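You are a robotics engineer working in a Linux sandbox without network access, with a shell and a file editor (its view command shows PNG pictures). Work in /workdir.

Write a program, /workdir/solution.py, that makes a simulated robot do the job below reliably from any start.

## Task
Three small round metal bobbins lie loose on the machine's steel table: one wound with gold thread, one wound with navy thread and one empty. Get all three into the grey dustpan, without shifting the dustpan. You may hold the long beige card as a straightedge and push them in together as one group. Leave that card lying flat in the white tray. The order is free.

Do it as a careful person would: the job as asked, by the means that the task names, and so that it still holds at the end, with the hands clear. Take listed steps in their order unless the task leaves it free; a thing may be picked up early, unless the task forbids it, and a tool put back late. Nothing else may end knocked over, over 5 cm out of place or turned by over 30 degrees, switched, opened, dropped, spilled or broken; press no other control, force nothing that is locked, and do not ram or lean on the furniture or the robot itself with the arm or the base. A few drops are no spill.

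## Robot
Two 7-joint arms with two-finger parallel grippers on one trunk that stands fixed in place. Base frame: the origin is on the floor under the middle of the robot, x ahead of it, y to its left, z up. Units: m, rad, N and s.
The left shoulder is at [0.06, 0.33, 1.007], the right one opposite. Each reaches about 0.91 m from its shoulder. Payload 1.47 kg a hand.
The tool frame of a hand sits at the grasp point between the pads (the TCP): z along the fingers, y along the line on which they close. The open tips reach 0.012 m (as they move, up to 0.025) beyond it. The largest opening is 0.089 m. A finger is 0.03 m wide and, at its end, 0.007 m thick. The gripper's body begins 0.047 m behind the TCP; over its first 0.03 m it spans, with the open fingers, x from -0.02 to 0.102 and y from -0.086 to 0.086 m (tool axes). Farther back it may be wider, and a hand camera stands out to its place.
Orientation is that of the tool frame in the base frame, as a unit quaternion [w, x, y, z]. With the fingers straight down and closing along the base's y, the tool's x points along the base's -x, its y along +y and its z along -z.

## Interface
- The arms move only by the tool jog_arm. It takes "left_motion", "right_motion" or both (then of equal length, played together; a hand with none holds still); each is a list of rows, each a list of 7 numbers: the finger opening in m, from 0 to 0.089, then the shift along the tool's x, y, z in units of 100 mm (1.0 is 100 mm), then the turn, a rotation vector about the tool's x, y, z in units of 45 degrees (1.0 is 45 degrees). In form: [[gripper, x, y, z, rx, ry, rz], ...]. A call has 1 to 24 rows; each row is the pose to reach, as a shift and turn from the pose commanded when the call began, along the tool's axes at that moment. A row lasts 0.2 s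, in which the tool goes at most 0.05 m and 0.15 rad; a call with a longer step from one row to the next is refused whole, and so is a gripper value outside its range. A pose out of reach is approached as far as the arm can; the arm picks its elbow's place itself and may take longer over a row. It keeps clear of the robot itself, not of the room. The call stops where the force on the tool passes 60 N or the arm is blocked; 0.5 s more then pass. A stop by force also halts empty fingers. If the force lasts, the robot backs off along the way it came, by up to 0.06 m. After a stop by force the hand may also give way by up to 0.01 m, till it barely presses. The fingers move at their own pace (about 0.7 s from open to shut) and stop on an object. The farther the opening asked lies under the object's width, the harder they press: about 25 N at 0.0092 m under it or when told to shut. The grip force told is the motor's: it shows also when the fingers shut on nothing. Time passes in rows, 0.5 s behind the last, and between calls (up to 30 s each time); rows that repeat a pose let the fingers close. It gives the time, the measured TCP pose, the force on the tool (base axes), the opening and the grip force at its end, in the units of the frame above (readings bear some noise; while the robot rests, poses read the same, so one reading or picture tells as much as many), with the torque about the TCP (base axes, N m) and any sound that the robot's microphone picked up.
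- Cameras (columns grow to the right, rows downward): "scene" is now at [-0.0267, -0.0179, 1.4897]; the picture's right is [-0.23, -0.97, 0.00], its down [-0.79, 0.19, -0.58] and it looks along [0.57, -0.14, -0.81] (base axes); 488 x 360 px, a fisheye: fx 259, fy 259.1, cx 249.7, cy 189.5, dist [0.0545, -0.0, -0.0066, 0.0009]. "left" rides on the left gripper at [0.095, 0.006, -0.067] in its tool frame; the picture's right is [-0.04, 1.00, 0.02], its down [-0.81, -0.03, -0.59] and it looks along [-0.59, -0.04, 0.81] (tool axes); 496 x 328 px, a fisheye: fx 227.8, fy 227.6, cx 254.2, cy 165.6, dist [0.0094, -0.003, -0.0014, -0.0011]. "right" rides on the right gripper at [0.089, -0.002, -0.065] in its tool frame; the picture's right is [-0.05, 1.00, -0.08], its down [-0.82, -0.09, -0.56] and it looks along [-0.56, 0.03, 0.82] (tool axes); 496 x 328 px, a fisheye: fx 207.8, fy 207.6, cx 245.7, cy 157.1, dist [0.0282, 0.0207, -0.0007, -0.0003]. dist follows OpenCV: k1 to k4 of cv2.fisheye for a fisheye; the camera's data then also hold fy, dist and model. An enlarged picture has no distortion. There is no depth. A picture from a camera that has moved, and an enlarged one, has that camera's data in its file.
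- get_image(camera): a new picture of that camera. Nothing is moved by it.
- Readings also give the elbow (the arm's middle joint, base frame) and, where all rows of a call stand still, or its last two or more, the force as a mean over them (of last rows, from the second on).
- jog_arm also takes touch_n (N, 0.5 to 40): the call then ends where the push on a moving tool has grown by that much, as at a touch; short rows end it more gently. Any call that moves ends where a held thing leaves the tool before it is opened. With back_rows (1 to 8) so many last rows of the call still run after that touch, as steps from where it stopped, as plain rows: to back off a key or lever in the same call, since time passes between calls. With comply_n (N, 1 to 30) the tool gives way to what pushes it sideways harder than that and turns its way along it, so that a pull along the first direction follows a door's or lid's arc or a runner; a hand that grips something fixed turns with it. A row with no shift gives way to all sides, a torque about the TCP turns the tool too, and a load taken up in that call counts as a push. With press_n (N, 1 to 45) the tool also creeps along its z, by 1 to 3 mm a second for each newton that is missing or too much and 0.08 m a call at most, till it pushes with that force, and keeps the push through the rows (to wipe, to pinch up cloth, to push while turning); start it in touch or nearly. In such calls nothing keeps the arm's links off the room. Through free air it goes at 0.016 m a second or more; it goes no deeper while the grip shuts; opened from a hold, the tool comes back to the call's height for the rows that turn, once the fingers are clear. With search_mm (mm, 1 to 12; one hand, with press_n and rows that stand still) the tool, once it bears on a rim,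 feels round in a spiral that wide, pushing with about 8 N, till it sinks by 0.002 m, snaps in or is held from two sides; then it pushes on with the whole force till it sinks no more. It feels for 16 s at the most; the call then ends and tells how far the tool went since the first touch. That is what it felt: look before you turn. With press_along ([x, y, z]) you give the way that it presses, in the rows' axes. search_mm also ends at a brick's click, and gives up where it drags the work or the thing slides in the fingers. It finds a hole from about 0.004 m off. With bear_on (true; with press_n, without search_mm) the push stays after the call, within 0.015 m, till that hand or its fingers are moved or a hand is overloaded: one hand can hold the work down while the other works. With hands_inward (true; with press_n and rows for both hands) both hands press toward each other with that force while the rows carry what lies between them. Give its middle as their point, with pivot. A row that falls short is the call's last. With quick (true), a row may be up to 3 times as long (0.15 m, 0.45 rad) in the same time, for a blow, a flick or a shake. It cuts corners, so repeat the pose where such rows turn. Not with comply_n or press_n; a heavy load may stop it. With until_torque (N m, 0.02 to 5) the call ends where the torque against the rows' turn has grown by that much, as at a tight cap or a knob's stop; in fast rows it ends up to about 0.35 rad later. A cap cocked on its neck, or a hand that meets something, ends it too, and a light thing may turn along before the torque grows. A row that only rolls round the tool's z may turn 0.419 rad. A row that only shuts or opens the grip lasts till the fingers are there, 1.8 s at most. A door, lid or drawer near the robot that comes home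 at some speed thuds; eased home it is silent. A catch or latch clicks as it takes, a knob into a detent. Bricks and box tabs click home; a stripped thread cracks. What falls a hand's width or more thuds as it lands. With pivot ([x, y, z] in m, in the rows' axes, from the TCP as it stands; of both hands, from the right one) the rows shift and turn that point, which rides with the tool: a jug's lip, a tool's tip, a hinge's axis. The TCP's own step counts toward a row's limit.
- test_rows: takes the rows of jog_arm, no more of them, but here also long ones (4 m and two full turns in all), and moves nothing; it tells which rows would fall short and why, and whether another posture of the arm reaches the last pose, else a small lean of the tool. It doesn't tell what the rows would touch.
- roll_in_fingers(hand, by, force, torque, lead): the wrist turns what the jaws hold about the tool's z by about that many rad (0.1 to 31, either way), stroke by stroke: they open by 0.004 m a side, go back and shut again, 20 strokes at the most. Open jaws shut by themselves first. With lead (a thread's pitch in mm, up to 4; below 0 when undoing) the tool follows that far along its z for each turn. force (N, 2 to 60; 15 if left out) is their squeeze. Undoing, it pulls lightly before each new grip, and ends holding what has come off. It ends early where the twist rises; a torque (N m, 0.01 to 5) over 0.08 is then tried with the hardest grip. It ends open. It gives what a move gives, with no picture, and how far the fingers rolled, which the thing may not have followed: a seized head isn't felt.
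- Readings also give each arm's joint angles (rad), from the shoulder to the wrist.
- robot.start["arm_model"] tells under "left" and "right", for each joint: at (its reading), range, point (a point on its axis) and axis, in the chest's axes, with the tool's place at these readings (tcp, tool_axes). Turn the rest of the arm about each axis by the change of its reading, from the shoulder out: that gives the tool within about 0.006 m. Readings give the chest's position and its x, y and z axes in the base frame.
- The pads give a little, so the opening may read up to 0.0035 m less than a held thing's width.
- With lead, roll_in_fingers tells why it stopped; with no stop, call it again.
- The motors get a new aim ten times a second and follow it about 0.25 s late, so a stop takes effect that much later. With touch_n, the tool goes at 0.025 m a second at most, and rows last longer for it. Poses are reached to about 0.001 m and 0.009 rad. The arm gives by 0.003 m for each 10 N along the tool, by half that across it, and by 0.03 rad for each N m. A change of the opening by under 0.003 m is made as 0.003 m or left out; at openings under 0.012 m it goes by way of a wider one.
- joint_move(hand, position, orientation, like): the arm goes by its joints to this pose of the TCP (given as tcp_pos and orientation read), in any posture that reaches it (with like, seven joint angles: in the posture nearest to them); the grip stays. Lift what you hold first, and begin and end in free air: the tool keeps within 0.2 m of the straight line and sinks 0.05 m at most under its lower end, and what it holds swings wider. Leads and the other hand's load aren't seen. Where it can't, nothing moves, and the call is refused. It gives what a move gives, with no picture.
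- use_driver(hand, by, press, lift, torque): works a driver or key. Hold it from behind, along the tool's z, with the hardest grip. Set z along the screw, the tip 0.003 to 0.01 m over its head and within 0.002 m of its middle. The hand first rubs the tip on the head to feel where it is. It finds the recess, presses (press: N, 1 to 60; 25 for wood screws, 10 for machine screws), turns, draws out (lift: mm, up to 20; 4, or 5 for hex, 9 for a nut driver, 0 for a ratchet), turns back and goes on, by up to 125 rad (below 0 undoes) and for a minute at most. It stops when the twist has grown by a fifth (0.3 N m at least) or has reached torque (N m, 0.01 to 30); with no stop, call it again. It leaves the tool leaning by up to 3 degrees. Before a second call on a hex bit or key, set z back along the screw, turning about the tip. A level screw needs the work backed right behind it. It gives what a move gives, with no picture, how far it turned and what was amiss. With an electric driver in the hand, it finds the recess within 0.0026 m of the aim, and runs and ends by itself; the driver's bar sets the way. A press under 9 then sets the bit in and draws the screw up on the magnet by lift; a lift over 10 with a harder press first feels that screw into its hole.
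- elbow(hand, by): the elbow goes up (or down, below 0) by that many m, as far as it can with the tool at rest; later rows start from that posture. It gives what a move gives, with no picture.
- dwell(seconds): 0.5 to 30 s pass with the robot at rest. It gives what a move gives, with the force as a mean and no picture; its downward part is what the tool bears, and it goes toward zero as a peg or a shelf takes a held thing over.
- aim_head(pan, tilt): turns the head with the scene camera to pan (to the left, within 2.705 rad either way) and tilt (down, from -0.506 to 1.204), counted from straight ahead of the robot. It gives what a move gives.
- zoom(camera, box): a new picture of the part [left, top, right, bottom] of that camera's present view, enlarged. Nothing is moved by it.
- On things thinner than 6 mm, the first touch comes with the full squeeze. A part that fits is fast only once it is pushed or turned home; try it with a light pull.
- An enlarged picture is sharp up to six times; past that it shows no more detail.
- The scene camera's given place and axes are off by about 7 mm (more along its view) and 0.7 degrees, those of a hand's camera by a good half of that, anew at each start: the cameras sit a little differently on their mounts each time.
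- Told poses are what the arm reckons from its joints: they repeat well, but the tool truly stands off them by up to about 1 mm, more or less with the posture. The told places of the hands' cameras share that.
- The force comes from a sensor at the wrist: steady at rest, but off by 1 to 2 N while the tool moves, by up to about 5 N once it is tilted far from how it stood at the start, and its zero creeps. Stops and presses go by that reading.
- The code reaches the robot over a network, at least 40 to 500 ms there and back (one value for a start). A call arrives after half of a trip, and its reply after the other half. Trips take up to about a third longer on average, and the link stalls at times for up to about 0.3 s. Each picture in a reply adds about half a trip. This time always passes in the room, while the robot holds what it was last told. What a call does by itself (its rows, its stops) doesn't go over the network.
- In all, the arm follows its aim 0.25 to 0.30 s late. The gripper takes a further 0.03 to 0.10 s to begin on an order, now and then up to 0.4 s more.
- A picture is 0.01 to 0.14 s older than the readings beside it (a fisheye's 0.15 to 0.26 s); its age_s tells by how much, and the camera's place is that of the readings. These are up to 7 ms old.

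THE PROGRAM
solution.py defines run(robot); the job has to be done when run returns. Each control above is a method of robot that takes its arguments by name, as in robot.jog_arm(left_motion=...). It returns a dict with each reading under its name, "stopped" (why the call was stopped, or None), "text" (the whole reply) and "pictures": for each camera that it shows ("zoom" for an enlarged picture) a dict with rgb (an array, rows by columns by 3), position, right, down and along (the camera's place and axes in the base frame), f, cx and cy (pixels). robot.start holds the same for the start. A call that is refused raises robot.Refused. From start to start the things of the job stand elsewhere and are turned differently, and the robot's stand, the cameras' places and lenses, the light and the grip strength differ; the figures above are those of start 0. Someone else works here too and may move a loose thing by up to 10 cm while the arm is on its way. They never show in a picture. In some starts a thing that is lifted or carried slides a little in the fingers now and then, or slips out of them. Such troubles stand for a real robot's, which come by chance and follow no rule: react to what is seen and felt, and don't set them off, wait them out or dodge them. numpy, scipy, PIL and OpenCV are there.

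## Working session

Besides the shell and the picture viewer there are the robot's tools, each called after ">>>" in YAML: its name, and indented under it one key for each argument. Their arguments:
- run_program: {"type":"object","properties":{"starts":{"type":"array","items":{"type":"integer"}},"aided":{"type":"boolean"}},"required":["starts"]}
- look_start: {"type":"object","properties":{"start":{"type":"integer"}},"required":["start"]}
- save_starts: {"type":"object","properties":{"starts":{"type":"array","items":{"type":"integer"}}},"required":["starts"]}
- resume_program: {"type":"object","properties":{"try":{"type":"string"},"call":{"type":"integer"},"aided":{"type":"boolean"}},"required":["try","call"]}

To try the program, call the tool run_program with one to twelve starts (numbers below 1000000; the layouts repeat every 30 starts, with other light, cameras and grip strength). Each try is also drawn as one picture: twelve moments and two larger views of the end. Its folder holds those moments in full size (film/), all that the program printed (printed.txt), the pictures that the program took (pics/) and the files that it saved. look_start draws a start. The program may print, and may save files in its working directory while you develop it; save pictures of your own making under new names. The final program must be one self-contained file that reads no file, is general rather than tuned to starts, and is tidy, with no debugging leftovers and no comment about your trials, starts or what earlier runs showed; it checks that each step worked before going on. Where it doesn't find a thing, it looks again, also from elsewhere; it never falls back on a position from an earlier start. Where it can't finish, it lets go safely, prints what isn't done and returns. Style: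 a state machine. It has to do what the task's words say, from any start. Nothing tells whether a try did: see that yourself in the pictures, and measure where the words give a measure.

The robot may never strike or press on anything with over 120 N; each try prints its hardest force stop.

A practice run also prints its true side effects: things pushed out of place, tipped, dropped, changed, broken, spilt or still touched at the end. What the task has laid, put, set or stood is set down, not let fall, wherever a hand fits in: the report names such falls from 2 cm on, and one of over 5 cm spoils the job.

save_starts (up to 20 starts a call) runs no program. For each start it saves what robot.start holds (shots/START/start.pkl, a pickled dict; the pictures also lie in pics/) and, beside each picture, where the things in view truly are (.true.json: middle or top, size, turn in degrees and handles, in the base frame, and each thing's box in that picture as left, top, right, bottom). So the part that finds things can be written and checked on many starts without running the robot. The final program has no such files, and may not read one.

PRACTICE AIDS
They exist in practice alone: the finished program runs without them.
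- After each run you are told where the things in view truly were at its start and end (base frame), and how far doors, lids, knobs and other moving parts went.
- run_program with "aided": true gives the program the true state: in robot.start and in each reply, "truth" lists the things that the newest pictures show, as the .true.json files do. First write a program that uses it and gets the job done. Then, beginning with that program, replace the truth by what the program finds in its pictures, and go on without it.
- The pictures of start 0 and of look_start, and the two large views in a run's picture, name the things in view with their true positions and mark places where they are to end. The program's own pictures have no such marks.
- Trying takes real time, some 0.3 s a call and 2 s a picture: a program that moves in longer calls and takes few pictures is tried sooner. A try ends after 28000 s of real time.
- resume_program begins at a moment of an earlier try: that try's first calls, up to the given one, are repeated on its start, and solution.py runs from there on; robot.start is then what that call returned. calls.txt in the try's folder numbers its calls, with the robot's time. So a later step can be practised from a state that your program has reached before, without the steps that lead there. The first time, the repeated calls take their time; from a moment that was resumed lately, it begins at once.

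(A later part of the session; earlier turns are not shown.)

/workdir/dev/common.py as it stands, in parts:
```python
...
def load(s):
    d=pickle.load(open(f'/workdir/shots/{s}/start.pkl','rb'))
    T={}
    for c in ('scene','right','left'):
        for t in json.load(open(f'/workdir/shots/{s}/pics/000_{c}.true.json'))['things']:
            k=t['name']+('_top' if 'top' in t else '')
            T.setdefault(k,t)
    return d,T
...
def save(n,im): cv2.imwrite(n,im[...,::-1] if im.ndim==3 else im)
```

View /workdir/dev/s0.png

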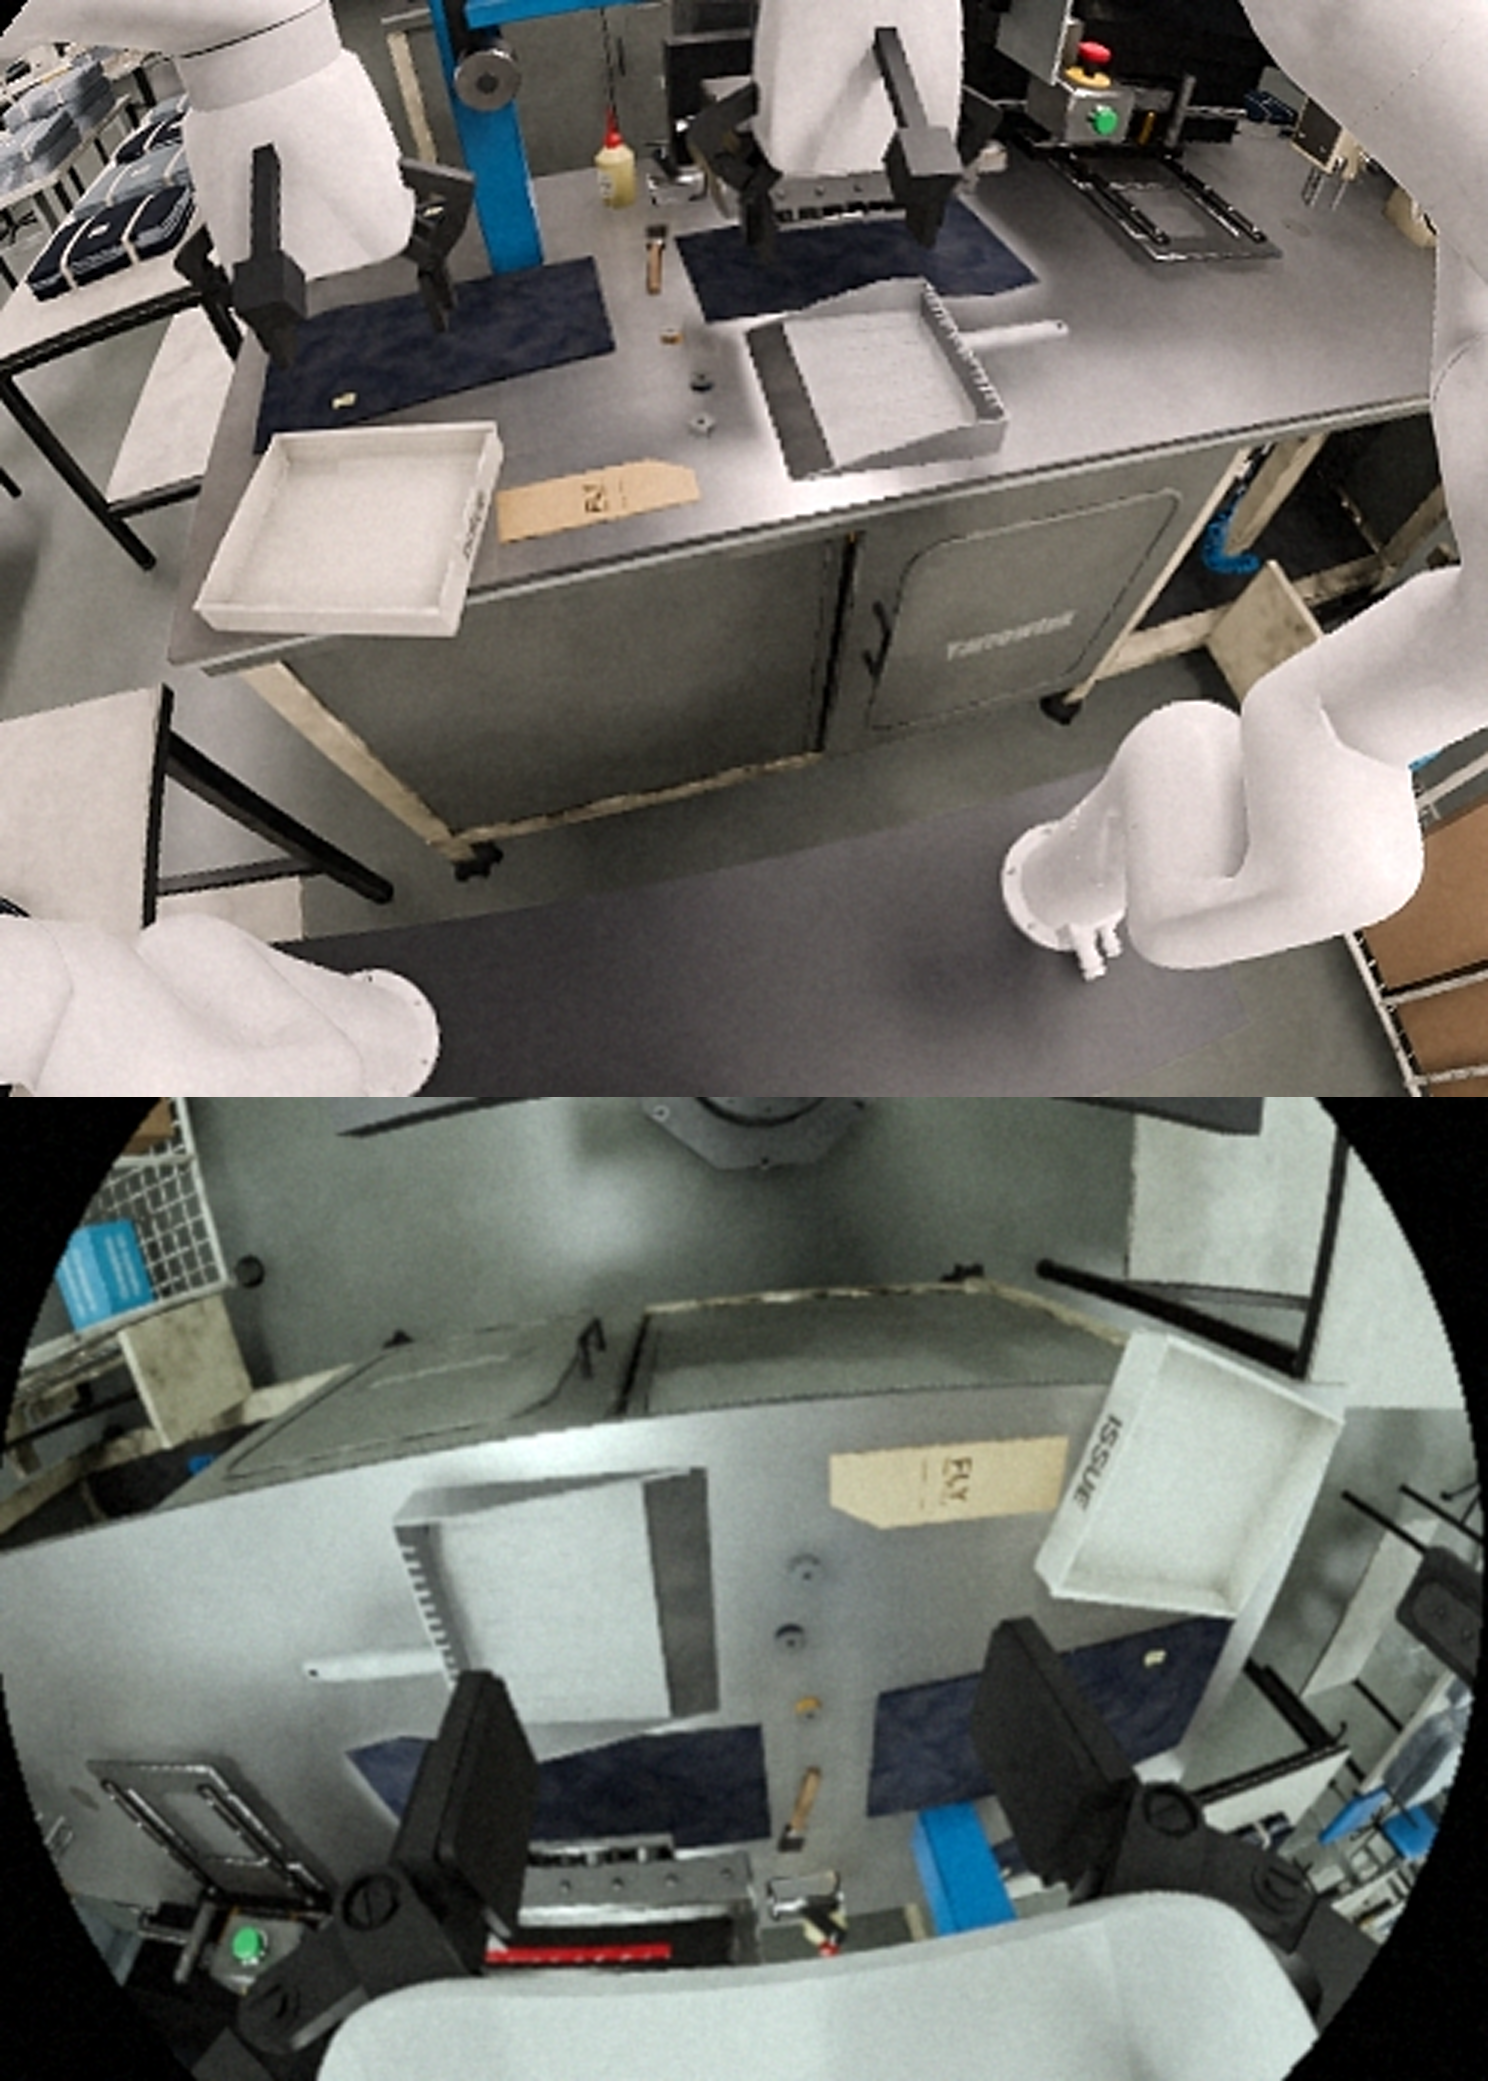

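View /workdir/dev/m0.png

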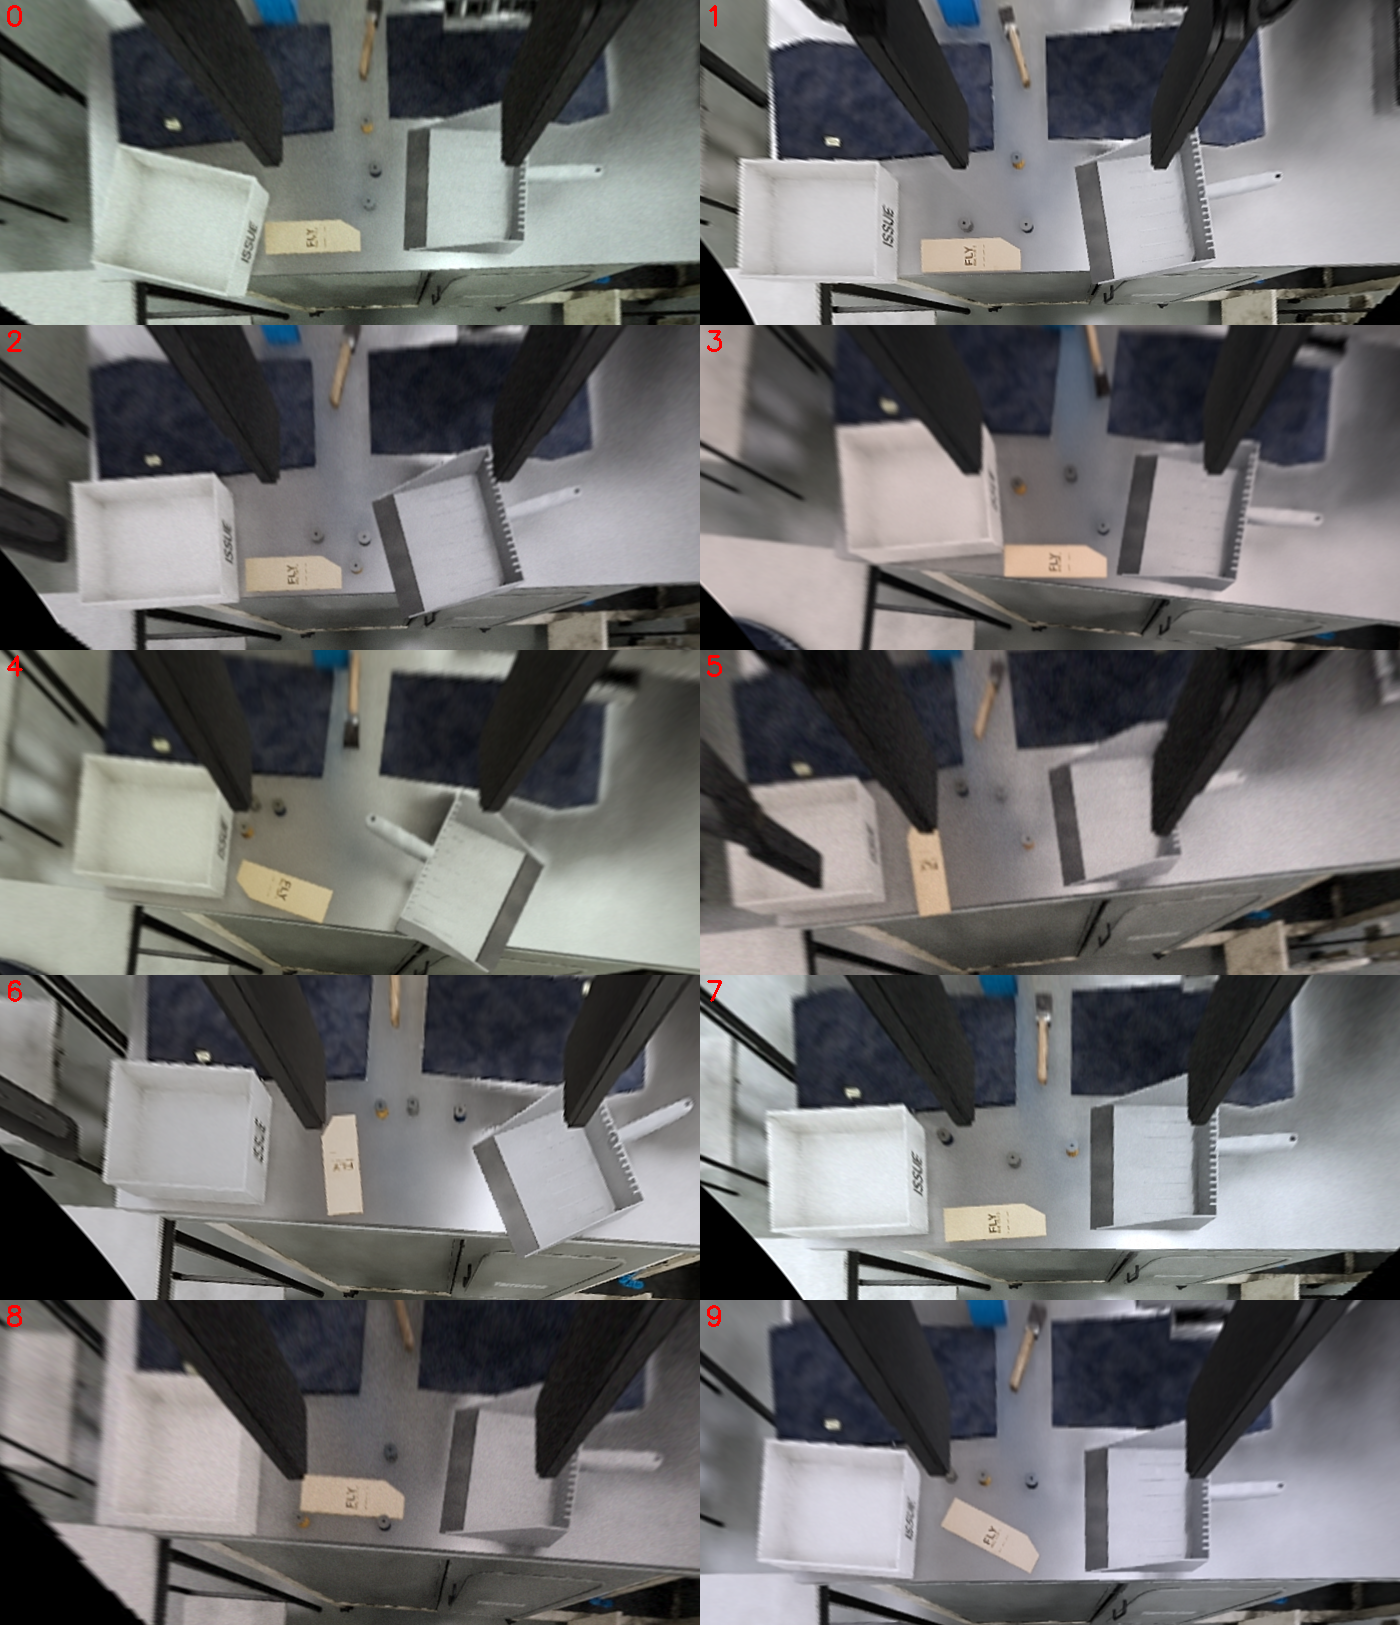

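View /workdir/dev/m1.png

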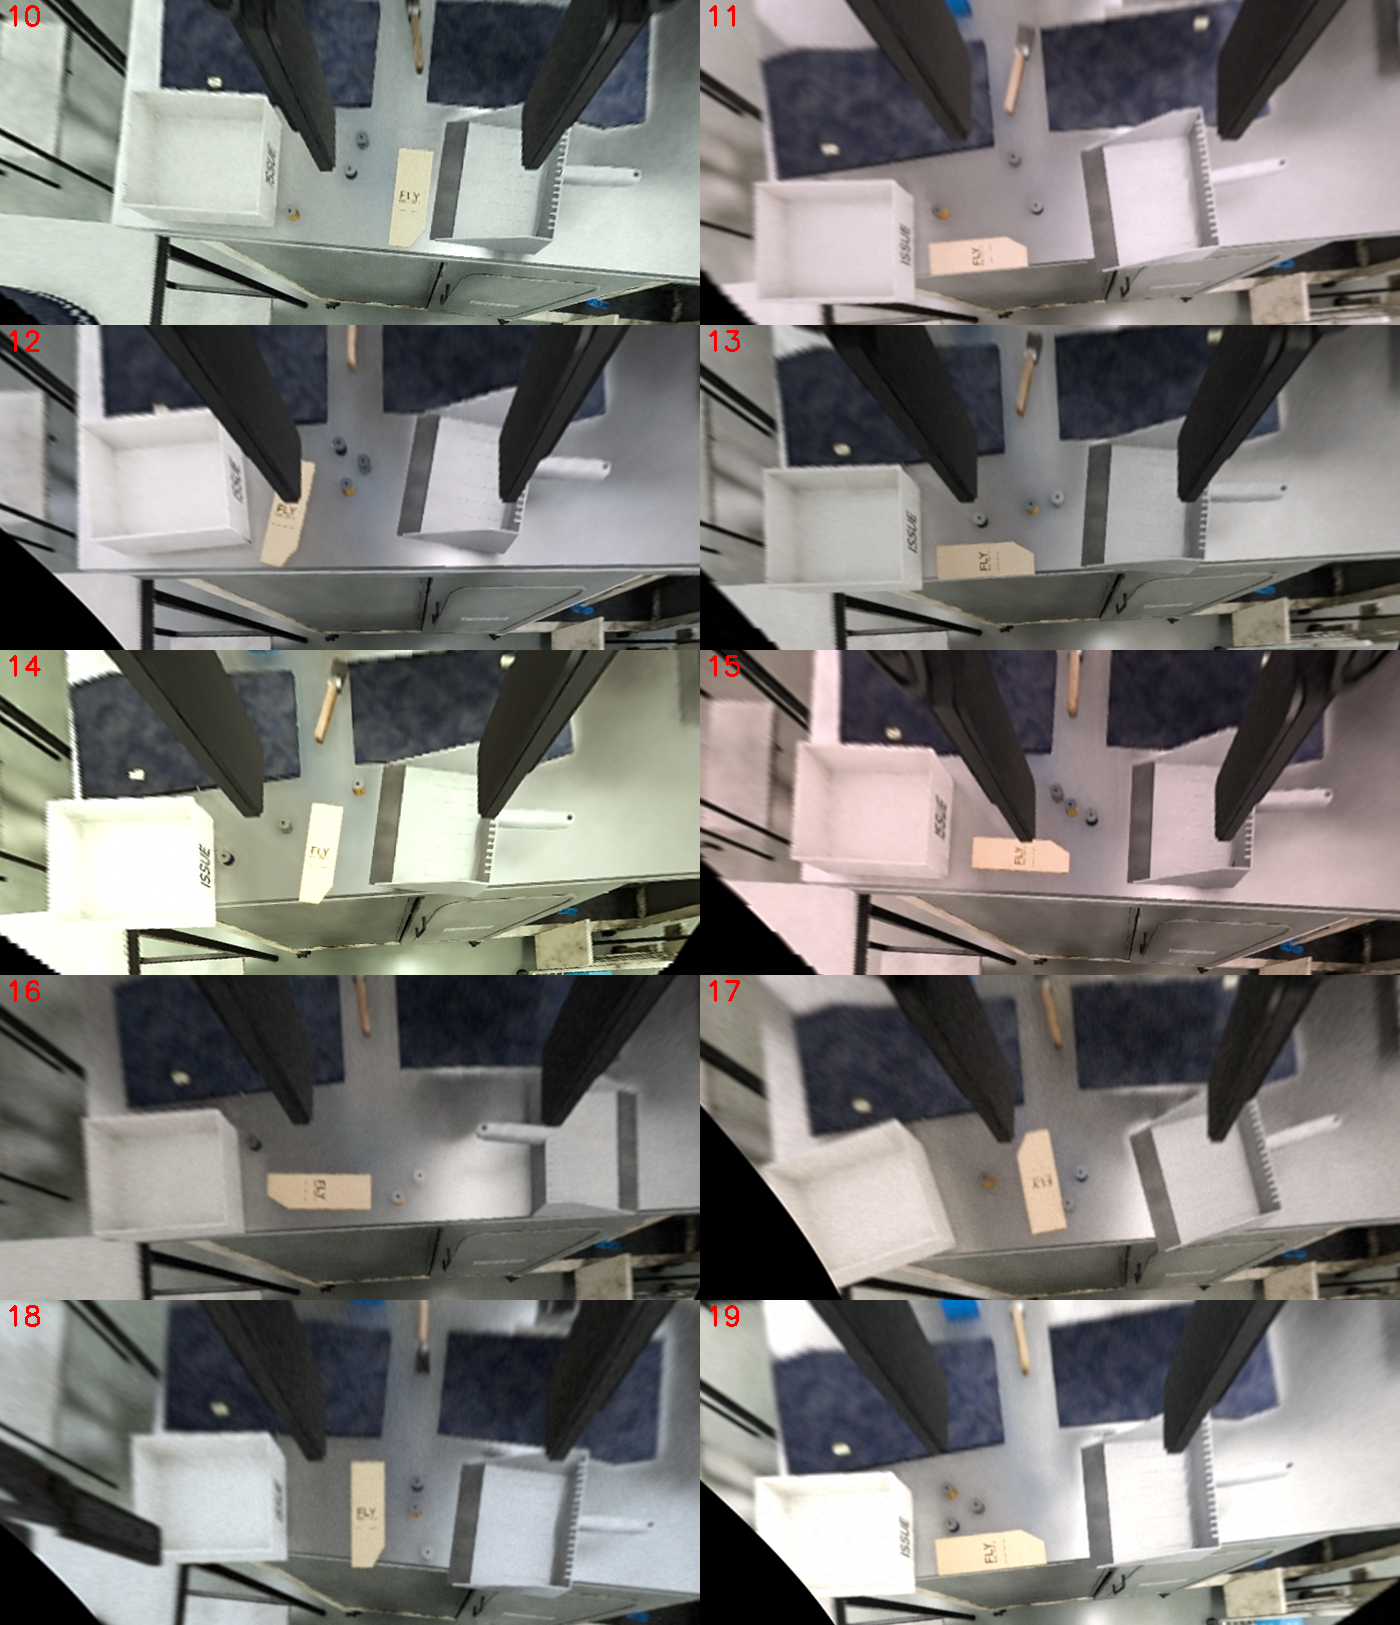

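View /workdir/dev/m2.png

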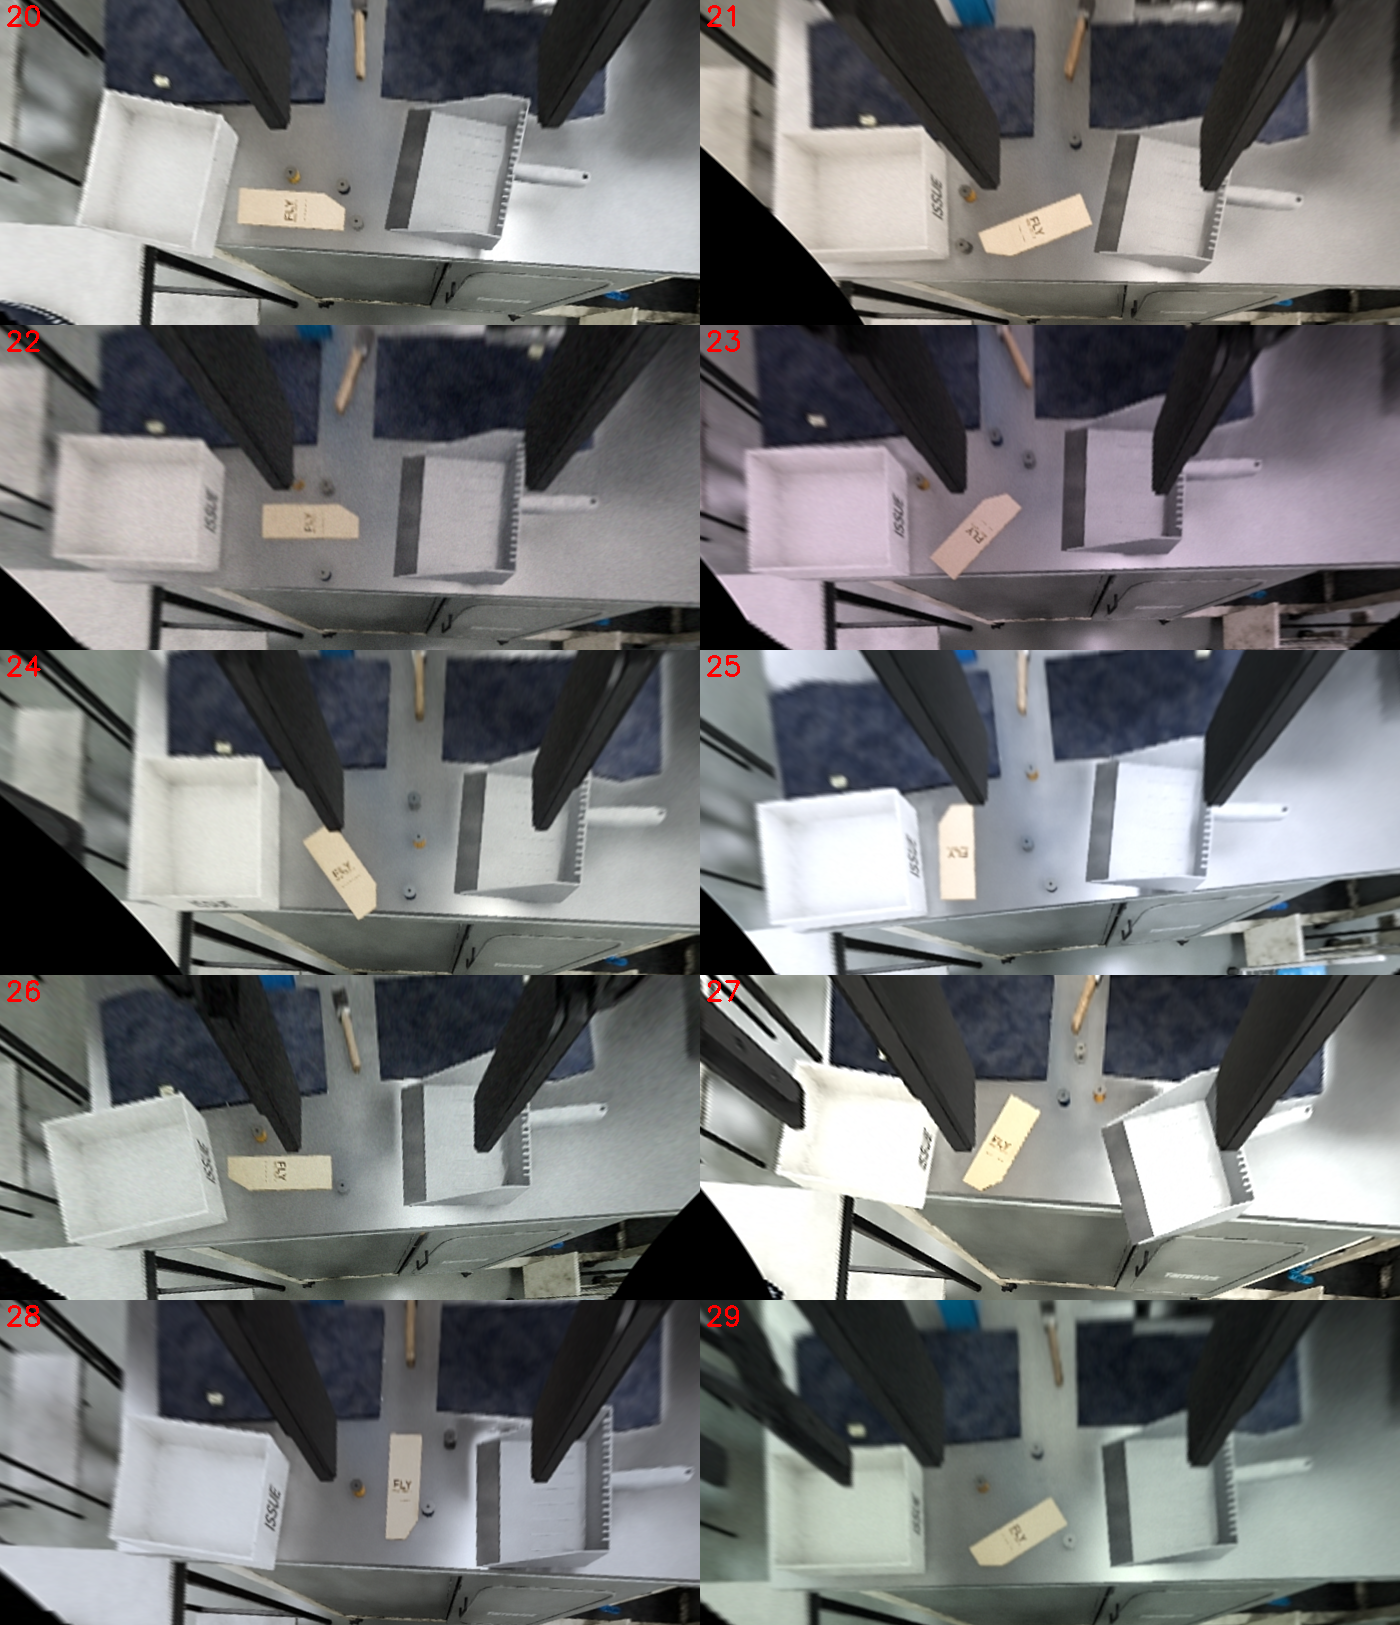

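```bash
cd /workdir; cat > dev/lib0.py <<'E'
import numpy as np, pickle, time
from scipy.spatial.transform import Rotation as Rot
DOWN=np.diag([-1.,1.,-1.])
def Rz(a): return Rot.from_rotvec([0,0,a]).as_matrix()
def Ry(a): return Rot.from_rotvec([0,a,0]).as_matrix()
def Rx(a): return Rot.from_rotvec([a,0,0]).as_matrix()
class B:
    def __init__(s,robot):
        s.r=robot; s.last=dict(robot.start); s.open={h:min(0.089,robot.start[h+'_opening']) for h in('left','right')}; s.pics={}
    def call(s,name,**k):
        t=time.time(); r=getattr(s.r,name)(**k); s.last.update(r)
        if r.get('stopped'): print('  STOP',name,r['stopped'])
        return r
    def pose(s,h):
        q=s.last[h+'_orientation']; return np.array(s.last[h+'_tcp_pos']),Rot.from_quat([q[1],q[2],q[3],q[0]]).as_matrix()
    def rows(s,h,p,R,o,step,turn):
        p0,R0=s.pose(h)
        d=R0.T@(np.asarray(p)-p0); w=Rot.from_matrix(R0.T@R).as_rotvec()
        n=int(max(1,np.ceil(np.linalg.norm(d)/step),np.ceil(np.linalg.norm(w)/turn)))
        return [[o,*(d*10*i/n),*(w/(np.pi/4)*i/n)] for i in range(1,n+1)]
    def move(s,h,p=None,R=None,o=None,step=0.04,turn=0.13,**k):
        if o is not None: s.open[h]=o
        p0,R0=s.pose(h)
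        p=p0 if p is None else p; R=R0 if R is None else R
        while True:
            rows=s.rows(h,p,R,s.open[h],step,turn)
            r=s.call('jog_arm',**{h+'_motion':[[float(v) for v in x] for x in rows[:24]]},**k)
            if len(rows)<=24 or r['stopped']: return r
    def pic(s,name,cam,box=None):
        r=s.call('get_image',camera=cam) if box is None else s.call('zoom',camera=cam,box=box)
        p=dict(r['pictures'][cam if box is None else 'zoom']); p['truth']=r.get('truth')
        if cam!='scene': p['tool']=s.pose(cam)
        s.pics[name]=p; pickle.dump(s.pics,open('pics.pkl','wb')); return r
    def show(s,h,tag=''):
        print(tag,{k[len(h)+1:]:v for k,v in s.last.items() if k.startswith(h) and 'elbow' not in k},s.last['time_s'])
def truth(r):
    return {t['name']+('_top' if 'top' in t else ''):t for t in (r['truth']['things'] if isinstance(r['truth'],dict) else r['truth'])}
E
cat dev/lib0.py > solution.py; cat >> solution.py <<'E'
def run(robot):
    b=B(robot); T=truth(robot.start); z=T['fly pattern']['foot_top_z'][0]
    r=b.move('left',[0.30,0.45,1.25],DOWN); print(r['text'],list(r),list(r['pictures']))
    r=b.move('right',[0.30,-0.5,1.25],DOWN)
    r=b.call('aim_head',pan=0.0,tilt=0.8); print(r['text'],list(r['pictures']))
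    r=b.pic('scene','scene'); print(r['text'])
    r=b.pic('scenez','scene',[170,125,330,245]); print(r['text'],{k:(v if k!='rgb' else v.shape) for k,v in r['pictures']['zoom'].items()})
    b.move('right',[0.55,-0.05,z+0.22],Ry(0.45)@DOWN); b.show('right')
    b.pic('r1','right'); r=b.pic('r1z','right',[130,30,370,210]); print({k:(v if k!='rgb' else v.shape) for k,v in r['pictures']['zoom'].items()})
    e=np.array(T['empty bobbin']['centre'])
    b.move('right',e+[0.03,0,0.09],DOWN)
    b.pic('r2','right'); b.pic('r2z','right',[150,60,350,240])
    print(robot.test_rows(right_motion=[[0.05,-3,3,0,0,0,0]]))
    for o in (0.089,0.06,0.04,0.025,0.0):
        b.move('right',[0.58,0.0,z+0.04],DOWN,o=o); b.move('right')
        r=b.move('right',[0.58,0.0,z],DOWN,step=0.002,touch_n=3); b.show('right',o)
        if o==0: print(r['text'])
        b.move('right',[0.58,0.0,z+0.04],DOWN)
    b.pic('r3','right')
    b.pic('scenez2','scene',[170,70,330,220])
E
```

```text
(no output)
```

>>> run_program:
  starts: [0]
  aided: true

```text
start 0: the program ran to its end; ended at 58 s after 34 calls; force stops 0; side effects: none; picture: runs/004_start0/film.png
truly, at the start (base frame, m): full gold bobbin middle [0.704, -0.082, 0.927], turned 27.0 degrees; dustpan top [0.571, -0.294, 0.927], turned 88.0 degrees; empty bobbin middle [0.546, -0.088, 0.927], turned 70.0 degrees; full navy bobbin middle [0.612, -0.101, 0.927], turned 129.0 degrees; fly pattern middle [0.483, 0.026, 0.923], turned 2.0 degrees; issue tray top [0.492, 0.264, 0.925], turned -14.0 degrees; issue tray middle [0.492, 0.264, 0.942], turned -14.0 degrees; dustpan middle [0.57, -0.331, 0.954], turned 88.0 degrees
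truly, at the end (base frame, m): full gold bobbin middle [0.704, -0.082, 0.927], turned 27.0 degrees; dustpan top [0.571, -0.294, 0.927], turned 88.0 degrees; empty bobbin middle [0.546, -0.088, 0.927], turned 70.0 degrees; full navy bobbin middle [0.612, -0.101, 0.927], turned 129.0 degrees; fly pattern middle [0.483, 0.026, 0.923], turned 2.0 degrees; issue tray top [0.492, 0.264, 0.925], turned -14.0 degrees; issue tray middle [0.492, 0.264, 0.942], turned -14.0 degrees; dustpan middle [0.57, -0.331, 0.954], turned 88.0 degrees; back panel middle [0.787, 0.207, 0.926], turned 93.0 degrees; back panel middle [0.788, 0.206, 0.923], turned 92.0 degrees; lint brush middle [0.868, -0.088, 0.93], turned -10.0 degrees; second pocket setter folder middle [0.833, -0.298, 1.093], slid to -0.0 (shut 0.0, open 0.1); back panel middle [0.829, -0.343, 0.923], turned -88.0 degrees
truly, parts that move: second pocket setter folder slides from 0 (shut) to 100 (open) mm: -0 at the start, -0 to -0 on the way, -0 at the end
approached as far as the arm can': 'row 12 (row 12: joint 1 at its end (1 is at the shoulder); short by 0.02 m and 0.017 rad)', 'mean force': [0.2, -0.26, 0.5]} 41.2
  STOP jog_arm stopped in row 11 (right hand): the force on the tool changed by as much as was asked; the commanded pose now lies on the row's line, as far along as the tool got
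0.025 {'tcp_pos': [0.5801, 0.0004, 0.9461], 'orientation': [0.0, 0.001, 1.0, 0.001], 'ft_force': [-0.4, -0.6, 0.8], 'torque': [0.04, -0.03, 0.0], 'opening': 0.0248, 'grasp_force': 0.3, 'joint angles': [2.934, -0.972, -1.794, 1.333, -0.935, 1.524, -2.098], "joints allow a turn about the tool's z of": [5.236, -1.047], 'hand out of reach, approached as far as the arm can': 'row 12 (row 12: joint 1 at its end (1 is at the shoulder); short by 0.02 m and 0.017 rad)', 'mean force': [-0.17, -0.35, 0.08]} 48.7
  STOP jog_arm stopped in row 11 (right hand): the force on the tool changed by as much as was asked; the commanded pose now lies on the row's line, as far along as the tool got
0.0 {'tcp_pos': [0.5795, -0.0, 0.9453], 'orientation': [0.0, 0.001, 1.0, -0.004], 'ft_force': [0.3, -0.3, 0.5], 'torque': [0.06, 0.04, -0.01], 'opening': 0.0, 'grasp_force': 20.0, 'joint angles': [2.939, -0.972, -1.796, 1.33, -0.941, 1.531, -2.096], "joints allow a turn about the tool's z of": [5.236, -1.047], 'hand out of reach, approached as far as the arm can': 'row 12 (row 12: joint 1 at its end (1 is at the shoulder); short by 0.02 m and 0.017 rad)', 'mean force': [0.27, -0.33, -0.22]} 55.5
time_s: 55.5
left_tcp_pos: [0.2997, 0.4502, 1.25]
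left_orientation: [0.0, 0.0, 1.0, 0.0]
left_ft_force: [-0.2, 0.0, 0.0]
left_torque: [-0.01, -0.03, 0.0]
left_opening: 0.0888
left_grasp_force: 0.1
left_joint angles: [0.944, -0.78, -0.571, 1.607, -0.48, 2.173, -2.911]
left_elbow: [-0.019, 0.4881, 1.246]
right_tcp_pos: [0.5795, -0.0, 0.9453]
right_orientation: [0.0, 0.001, 1.0, -0.004]
right_ft_force: [0.3, -0.3, 0.5]
right_torque: [0.06, 0.04, -0.01]
right_opening: 0.0
right_grasp_force: 20.0
right_joint angles: [2.939, -0.972, -1.796, 1.33, -0.941, 1.531, -2.096]
right_elbow: [0.314, -0.3298, 1.1619]
right joints allow a turn about the tool's z of: [5.236, -1.047]
chest position: [0.0001, -0.0001, 1.007]
chest axes: [[1.0, 0.0, 0.0], [0.0, 1.0, 0.0], [0.0, 0.0, 1.0]]
head pan, tilt: [0.0, 0.798]
stopped in row 11 (right hand): the force on the tool changed by as much as was asked; the commanded pose now lies on the row's line, as far along as the tool got
```

```bash
cd /workdir/runs/004_start0; ls . pics film; cut -c1-420 printed.txt | grep -v '^left_\|^chest' | head -120; cat calls.txt | cut -c1-150
```

```text
.:
calls.txt
film
film.png
pics
pics.pkl
printed.txt
solution.py

film:
00_0s.png
01_5s.png
02_8s.png
03_13s.png
04_20s.png
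05_26s.png
06_26s.png
07_33s.png
08_41s.png
09_49s.png
10_55s.png
11_58s.png

pics:
000_left.json
000_left.png
000_right.json
000_right.png
000_scene.json
000_scene.png
005_scene.json
005_scene.png
006_zoom.json
006_zoom.png
008_right.json
008_right.png
010_zoom.json
010_zoom.png
012_right.json
012_right.png
013_zoom.json
013_zoom.png
041_right.json
041_right.png
042_zoom.json
042_zoom.png
time_s: 2.6
right_tcp_pos: [0.3601, -0.1536, 1.2459]
right_orientation: [-0.001, 0.0, 1.0, 0.001]
right_ft_force: [0.2, -0.6, 0.5]
right_torque: [0.07, 0.03, 0.01]
right_opening: 0.0888
right_grasp_force: 0.0
right_joint angles: [1.166, -0.298, -0.457, 1.478, -0.138, 1.93, -2.464]
right_elbow: [0.065, -0.377, 1.3008]
left joints allow a turn about the tool's z of: [0.873, -6.283]
head pan, tilt: [-0.234, 0.949] ['stopped', 'text', 'time_s', 'left_tcp_pos', 'left_orientation', 'left_ft_force', 'left_torque', 'left_opening', 'left_grasp_force', 'left_joint angles', 'left_elbow', 'right_tcp_pos', 'right_orientation', 'right_ft_force', 'right_torque', 'right_opening', 'right_grasp_force', 'right_joint angles', 'right_elbow', "left joints allow a turn about the tool's z of", 'chest position', 'che
time_s: 7.2
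right_tcp_pos: [0.2997, -0.4996, 1.2502]
right_orientation: [-0.001, 0.0, 1.0, 0.001]
right_ft_force: [-0.3, -0.4, 0.2]
right_torque: [0.07, -0.04, 0.0]
right_opening: 0.0888
right_grasp_force: 0.0
right_joint angles: [1.216, -0.927, -0.613, 1.506, -0.688, 2.335, -2.841]
right_elbow: [0.016, -0.5359, 1.217]
head pan, tilt: [0.0, 0.798] []
taken
2.92 times; it has an f, cx and cy of its own {'position': array([-0.0156, -0.    ,  1.5021]), 'right': array([ 1.e-04, -1.e+00,  0.e+00]), 'down': array([-7.160e-01, -1.000e-04, -6.981e-01]), 'along': array([ 6.981e-01,  1.000e-04, -7.160e-01]), 'f': 755.1, 'cx': 242.7, 'cy': 257.9, 'age_s': 0.176, 'rgb': (488, 488, 3)}
 {'tcp_pos': [0.5048, -0.131, 1.16], 'orientation': [-0.182, 0.003, 0.983, 0.001], 'ft_force': [0.3, -0.3, 0.3], 'torque': [0.06, 0.04, -0.03], 'opening': 0.0888, 'grasp_force': 0.0, 'joint angles': [3.061, -0.798, -1.792, 0.614, -0.621, 2.351, -2.339], "joints allow a turn about the tool's z of": [5.411, -0.698], 'hand out of reach, approached as far as the arm can': 'row 12 (row 12: joint 1 at its end (1 is at the 
{'position': array([ 0.4459, -0.1333,  1.2536]), 'right': array([0.0864, 0.9947, 0.056 ]), 'down': array([ 0.969 , -0.0969,  0.2273]), 'along': array([ 0.2315,  0.0346, -0.9722]), 'f': 337.9, 'cx': 236.7, 'cy': 331.1, 'age_s': 0.187, 'rgb': (496, 496, 3)}
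{'stopped': None, 'text': 'right hand would fall short: row 1 (row 1: joint 1 at its end (1 is at the shoulder); short by 0.348 m and 0.0 rad; no clear posture reaches the last pose from here)', 'right hand would fall short': 'row 1 (row 1: joint 1 at its end (1 is at the shoulder); short by 0.348 m and 0.0 rad; no clear posture reaches the last pose from here)', 'truth': [{'name': 'full gold bobbin', 'centre': [0.70
  STOP jog_arm stopped in row 17 (right hand): the force on the tool changed by as much as was asked; the commanded pose now lies on the row's line, as far along as the tool got
0.089 {'tcp_pos': [0.5798, 0.0002, 0.9331], 'orientation': [-0.001, -0.001, 1.0, 0.0], 'ft_force': [-0.3, -0.3, 0.8], 'torque': [0.02, -0.02, 0.0], 'opening': 0.0888, 'grasp_force': 0.3, 'joint angles': [2.93, -0.976, -1.815, 1.358, -0.935, 1.494, -2.1], "joints allow a turn about the tool's z of": [5.236, -1.047], 'hand out of reach, approached as far as the arm can': 'row 12 (row 12: joint 1 at its end (1 is at the
  STOP jog_arm stopped in row 13 (right hand): the force on the tool changed by as much as was asked; the commanded pose now lies on the row's line, as far along as the tool got
0.06 {'tcp_pos': [0.58, 0.0004, 0.942], 'orientation': [-0.002, 0.003, 1.0, -0.001], 'ft_force': [0.0, -0.4, 1.0], 'torque': [0.06, 0.01, 0.0], 'opening': 0.0601, 'grasp_force': 0.4, 'joint angles': [2.937, -0.97, -1.808, 1.335, -0.93, 1.517, -2.096], "joints allow a turn about the tool's z of": [5.236, -1.047], 'hand out of reach, approached as far as the arm can': 'row 12 (row 12: joint 1 at its end (1 is at the sh
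  STOP jog_arm stopped in row 12 (right hand): the force on the tool changed by as much as was asked; the commanded pose now lies on the row's line, as far along as the tool got
0.04 {'tcp_pos': [0.58, 0.0004, 0.9451], 'orientation': [0.0, 0.003, 1.0, -0.001], 'ft_force': [0.1, -0.4, 0.7], 'torque': [0.06, 0.05, 0.0], 'opening': 0.0399, 'grasp_force': 0.0, 'joint angles': [2.937, -0.969, -1.801, 1.332, -0.934, 1.522, -2.096], "joints allow a turn about the tool's z of": [5.236, -1.047], 'hand out of reach, approached as far as the arm can': 'row 12 (row 12: joint 1 at its end (1 is at the sh
  STOP jog_arm stopped in row 11 (right hand): the force on the tool changed by as much as was asked; the commanded pose now lies on the row's line, as far along as the tool got
0.025 {'tcp_pos': [0.5801, 0.0004, 0.9461], 'orientation': [0.0, 0.001, 1.0, 0.001], 'ft_force': [-0.4, -0.6, 0.8], 'torque': [0.04, -0.03, 0.0], 'opening': 0.0248, 'grasp_force': 0.3, 'joint angles': [2.934, -0.972, -1.794, 1.333, -0.935, 1.524, -2.098], "joints allow a turn about the tool's z of": [5.236, -1.047], 'hand out of reach, approached as far as the arm can': 'row 12 (row 12: joint 1 at its end (1 is at th
  STOP jog_arm stopped in row 11 (right hand): the force on the tool changed by as much as was asked; the commanded pose now lies on the row's line, as far along as the tool got
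0.0 {'tcp_pos': [0.5795, -0.0, 0.9453], 'orientation': [0.0, 0.001, 1.0, -0.004], 'ft_force': [0.3, -0.3, 0.5], 'torque': [0.06, 0.04, -0.01], 'opening': 0.0, 'grasp_force': 20.0, 'joint angles': [2.939, -0.972, -1.796, 1.33, -0.941, 1.531, -2.096], "joints allow a turn about the tool's z of": [5.236, -1.047], 'hand out of reach, approached as far as the arm can': 'row 12 (row 12: joint 1 at its end (1 is at the shou
time_s: 55.5
right_tcp_pos: [0.5795, -0.0, 0.9453]
right_orientation: [0.0, 0.001, 1.0, -0.004]
right_ft_force: [0.3, -0.3, 0.5]
right_torque: [0.06, 0.04, -0.01]
right_opening: 0.0
right_grasp_force: 20.0
right_joint angles: [2.939, -0.972, -1.796, 1.33, -0.941, 1.531, -2.096]
right_elbow: [0.314, -0.3298, 1.1619]
right joints allow a turn about the tool's z of: [5.236, -1.047]
head pan, tilt: [0.0, 0.798]
stopped in row 11 (right hand): the force on the tool changed by as much as was asked; the commanded pose now lies on the row's line, as far along as the tool got
1 2.6 s jog_arm
2 5.4 s jog_arm
3 7.2 s aim_head
4 7.8 s get_image
5 8.6 s zoom
6 12.7 s jog_arm
7 13.1 s get_image
8 13.8 s zoom
9 16.1 s jog_arm
10 16.6 s get_image
11 17.3 s zoom
12 18.1 s test_rows
13 19.8 s jog_arm
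14 21.1 s jog_arm
15 25.5 s jog_arm
16 26.7 s jog_arm
17 28.5 s jog_arm
18 29.9 s jog_arm
19 33.5 s jog_arm
20 34.7 s jog_arm
21 36.6 s jog_arm
22 37.9 s jog_arm
23 41.2 s jog_arm
24 42.5 s jog_arm
25 44.3 s jog_arm
26 45.5 s jog_arm
27 48.7 s jog_arm
28 49.9 s jog_arm
29 51.1 s jog_arm
30 52.3 s jog_arm
31 55.5 s jog_arm
32 56.7 s jog_arm
33 57.2 s get_image
34 57.9 s zoom
```

View /workdir/runs/004_start0/film.png

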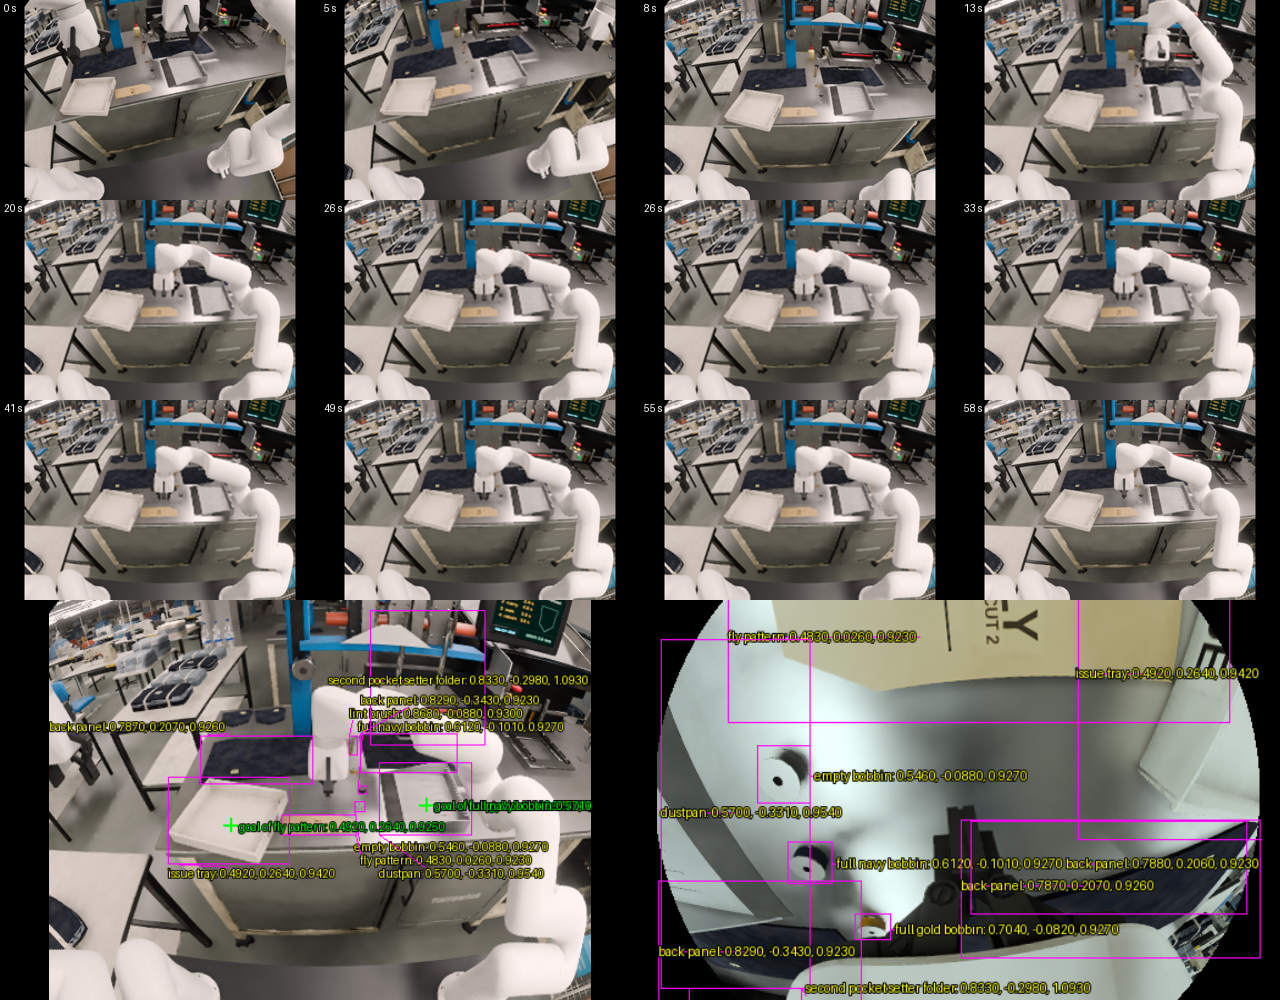

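```bash
cd /workdir/dev; cat >> common.py <<'E'
def mont(ims,n,fn,size=None):
    H=max(i.shape[0] for i in ims); W=max(i.shape[1] for i in ims)
    rows=(len(ims)+n-1)//n
    o=np.zeros((H*rows,W*n,3),np.uint8)
    for k,i in enumerate(ims):
        if i.ndim==2: i=np.dstack([i]*3)
        o[k//n*H:k//n*H+i.shape[0],k%n*W:k%n*W+i.shape[1]]=i
    if size: o=cv2.resize(o,None,fx=size,fy=size,interpolation=cv2.INTER_AREA if size<1 else cv2.INTER_CUBIC)
    save(fn,o)
E
python3 -c "
from common import *
P=pickle.load(open('../runs/004_start0/pics.pkl','rb'))
mont([P[k]['rgb'] for k in ('scene','r1','r2','r3','scenez','r1z','r2z','scenez2')],4,'a.png')
for t in P['scene']['truth']: print(t)
"
```

```text
{'name': 'full gold bobbin', 'centre': [0.704, -0.082, 0.927], 'size': [0.026, 0.025, 0.011], 'yaw': 27.0, 'tilt': 0, 'foot_top_z': [0.922, 0.933]}
{'name': 'dustpan', 'top': [0.571, -0.294, 0.927], 'size': [0.143, 0.202], 'yaw': 88.0}
{'name': 'empty bobbin', 'centre': [0.546, -0.088, 0.927], 'size': [0.026, 0.025, 0.011], 'yaw': 70.0, 'tilt': 0, 'foot_top_z': [0.922, 0.933]}
{'name': 'full navy bobbin', 'centre': [0.612, -0.101, 0.927], 'size': [0.026, 0.025, 0.011], 'yaw': 129.0, 'tilt': 0, 'foot_top_z': [0.922, 0.933]}
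{'name': 'fly pattern', 'centre': [0.483, 0.026, 0.923], 'size': [0.062, 0.19, 0.003], 'yaw': 2.0, 'tilt': 0, 'foot_top_z': [0.922, 0.925]}
{'name': 'issue tray', 'top': [0.492, 0.264, 0.925], 'size': [0.205, 0.245], 'yaw': -14.0}
{'name': 'issue tray', 'centre': [0.492, 0.264, 0.942], 'size': [0.217, 0.256, 0.039], 'yaw': -14.0, 'tilt': 0, 'foot_top_z': [0.922, 0.961]}
```

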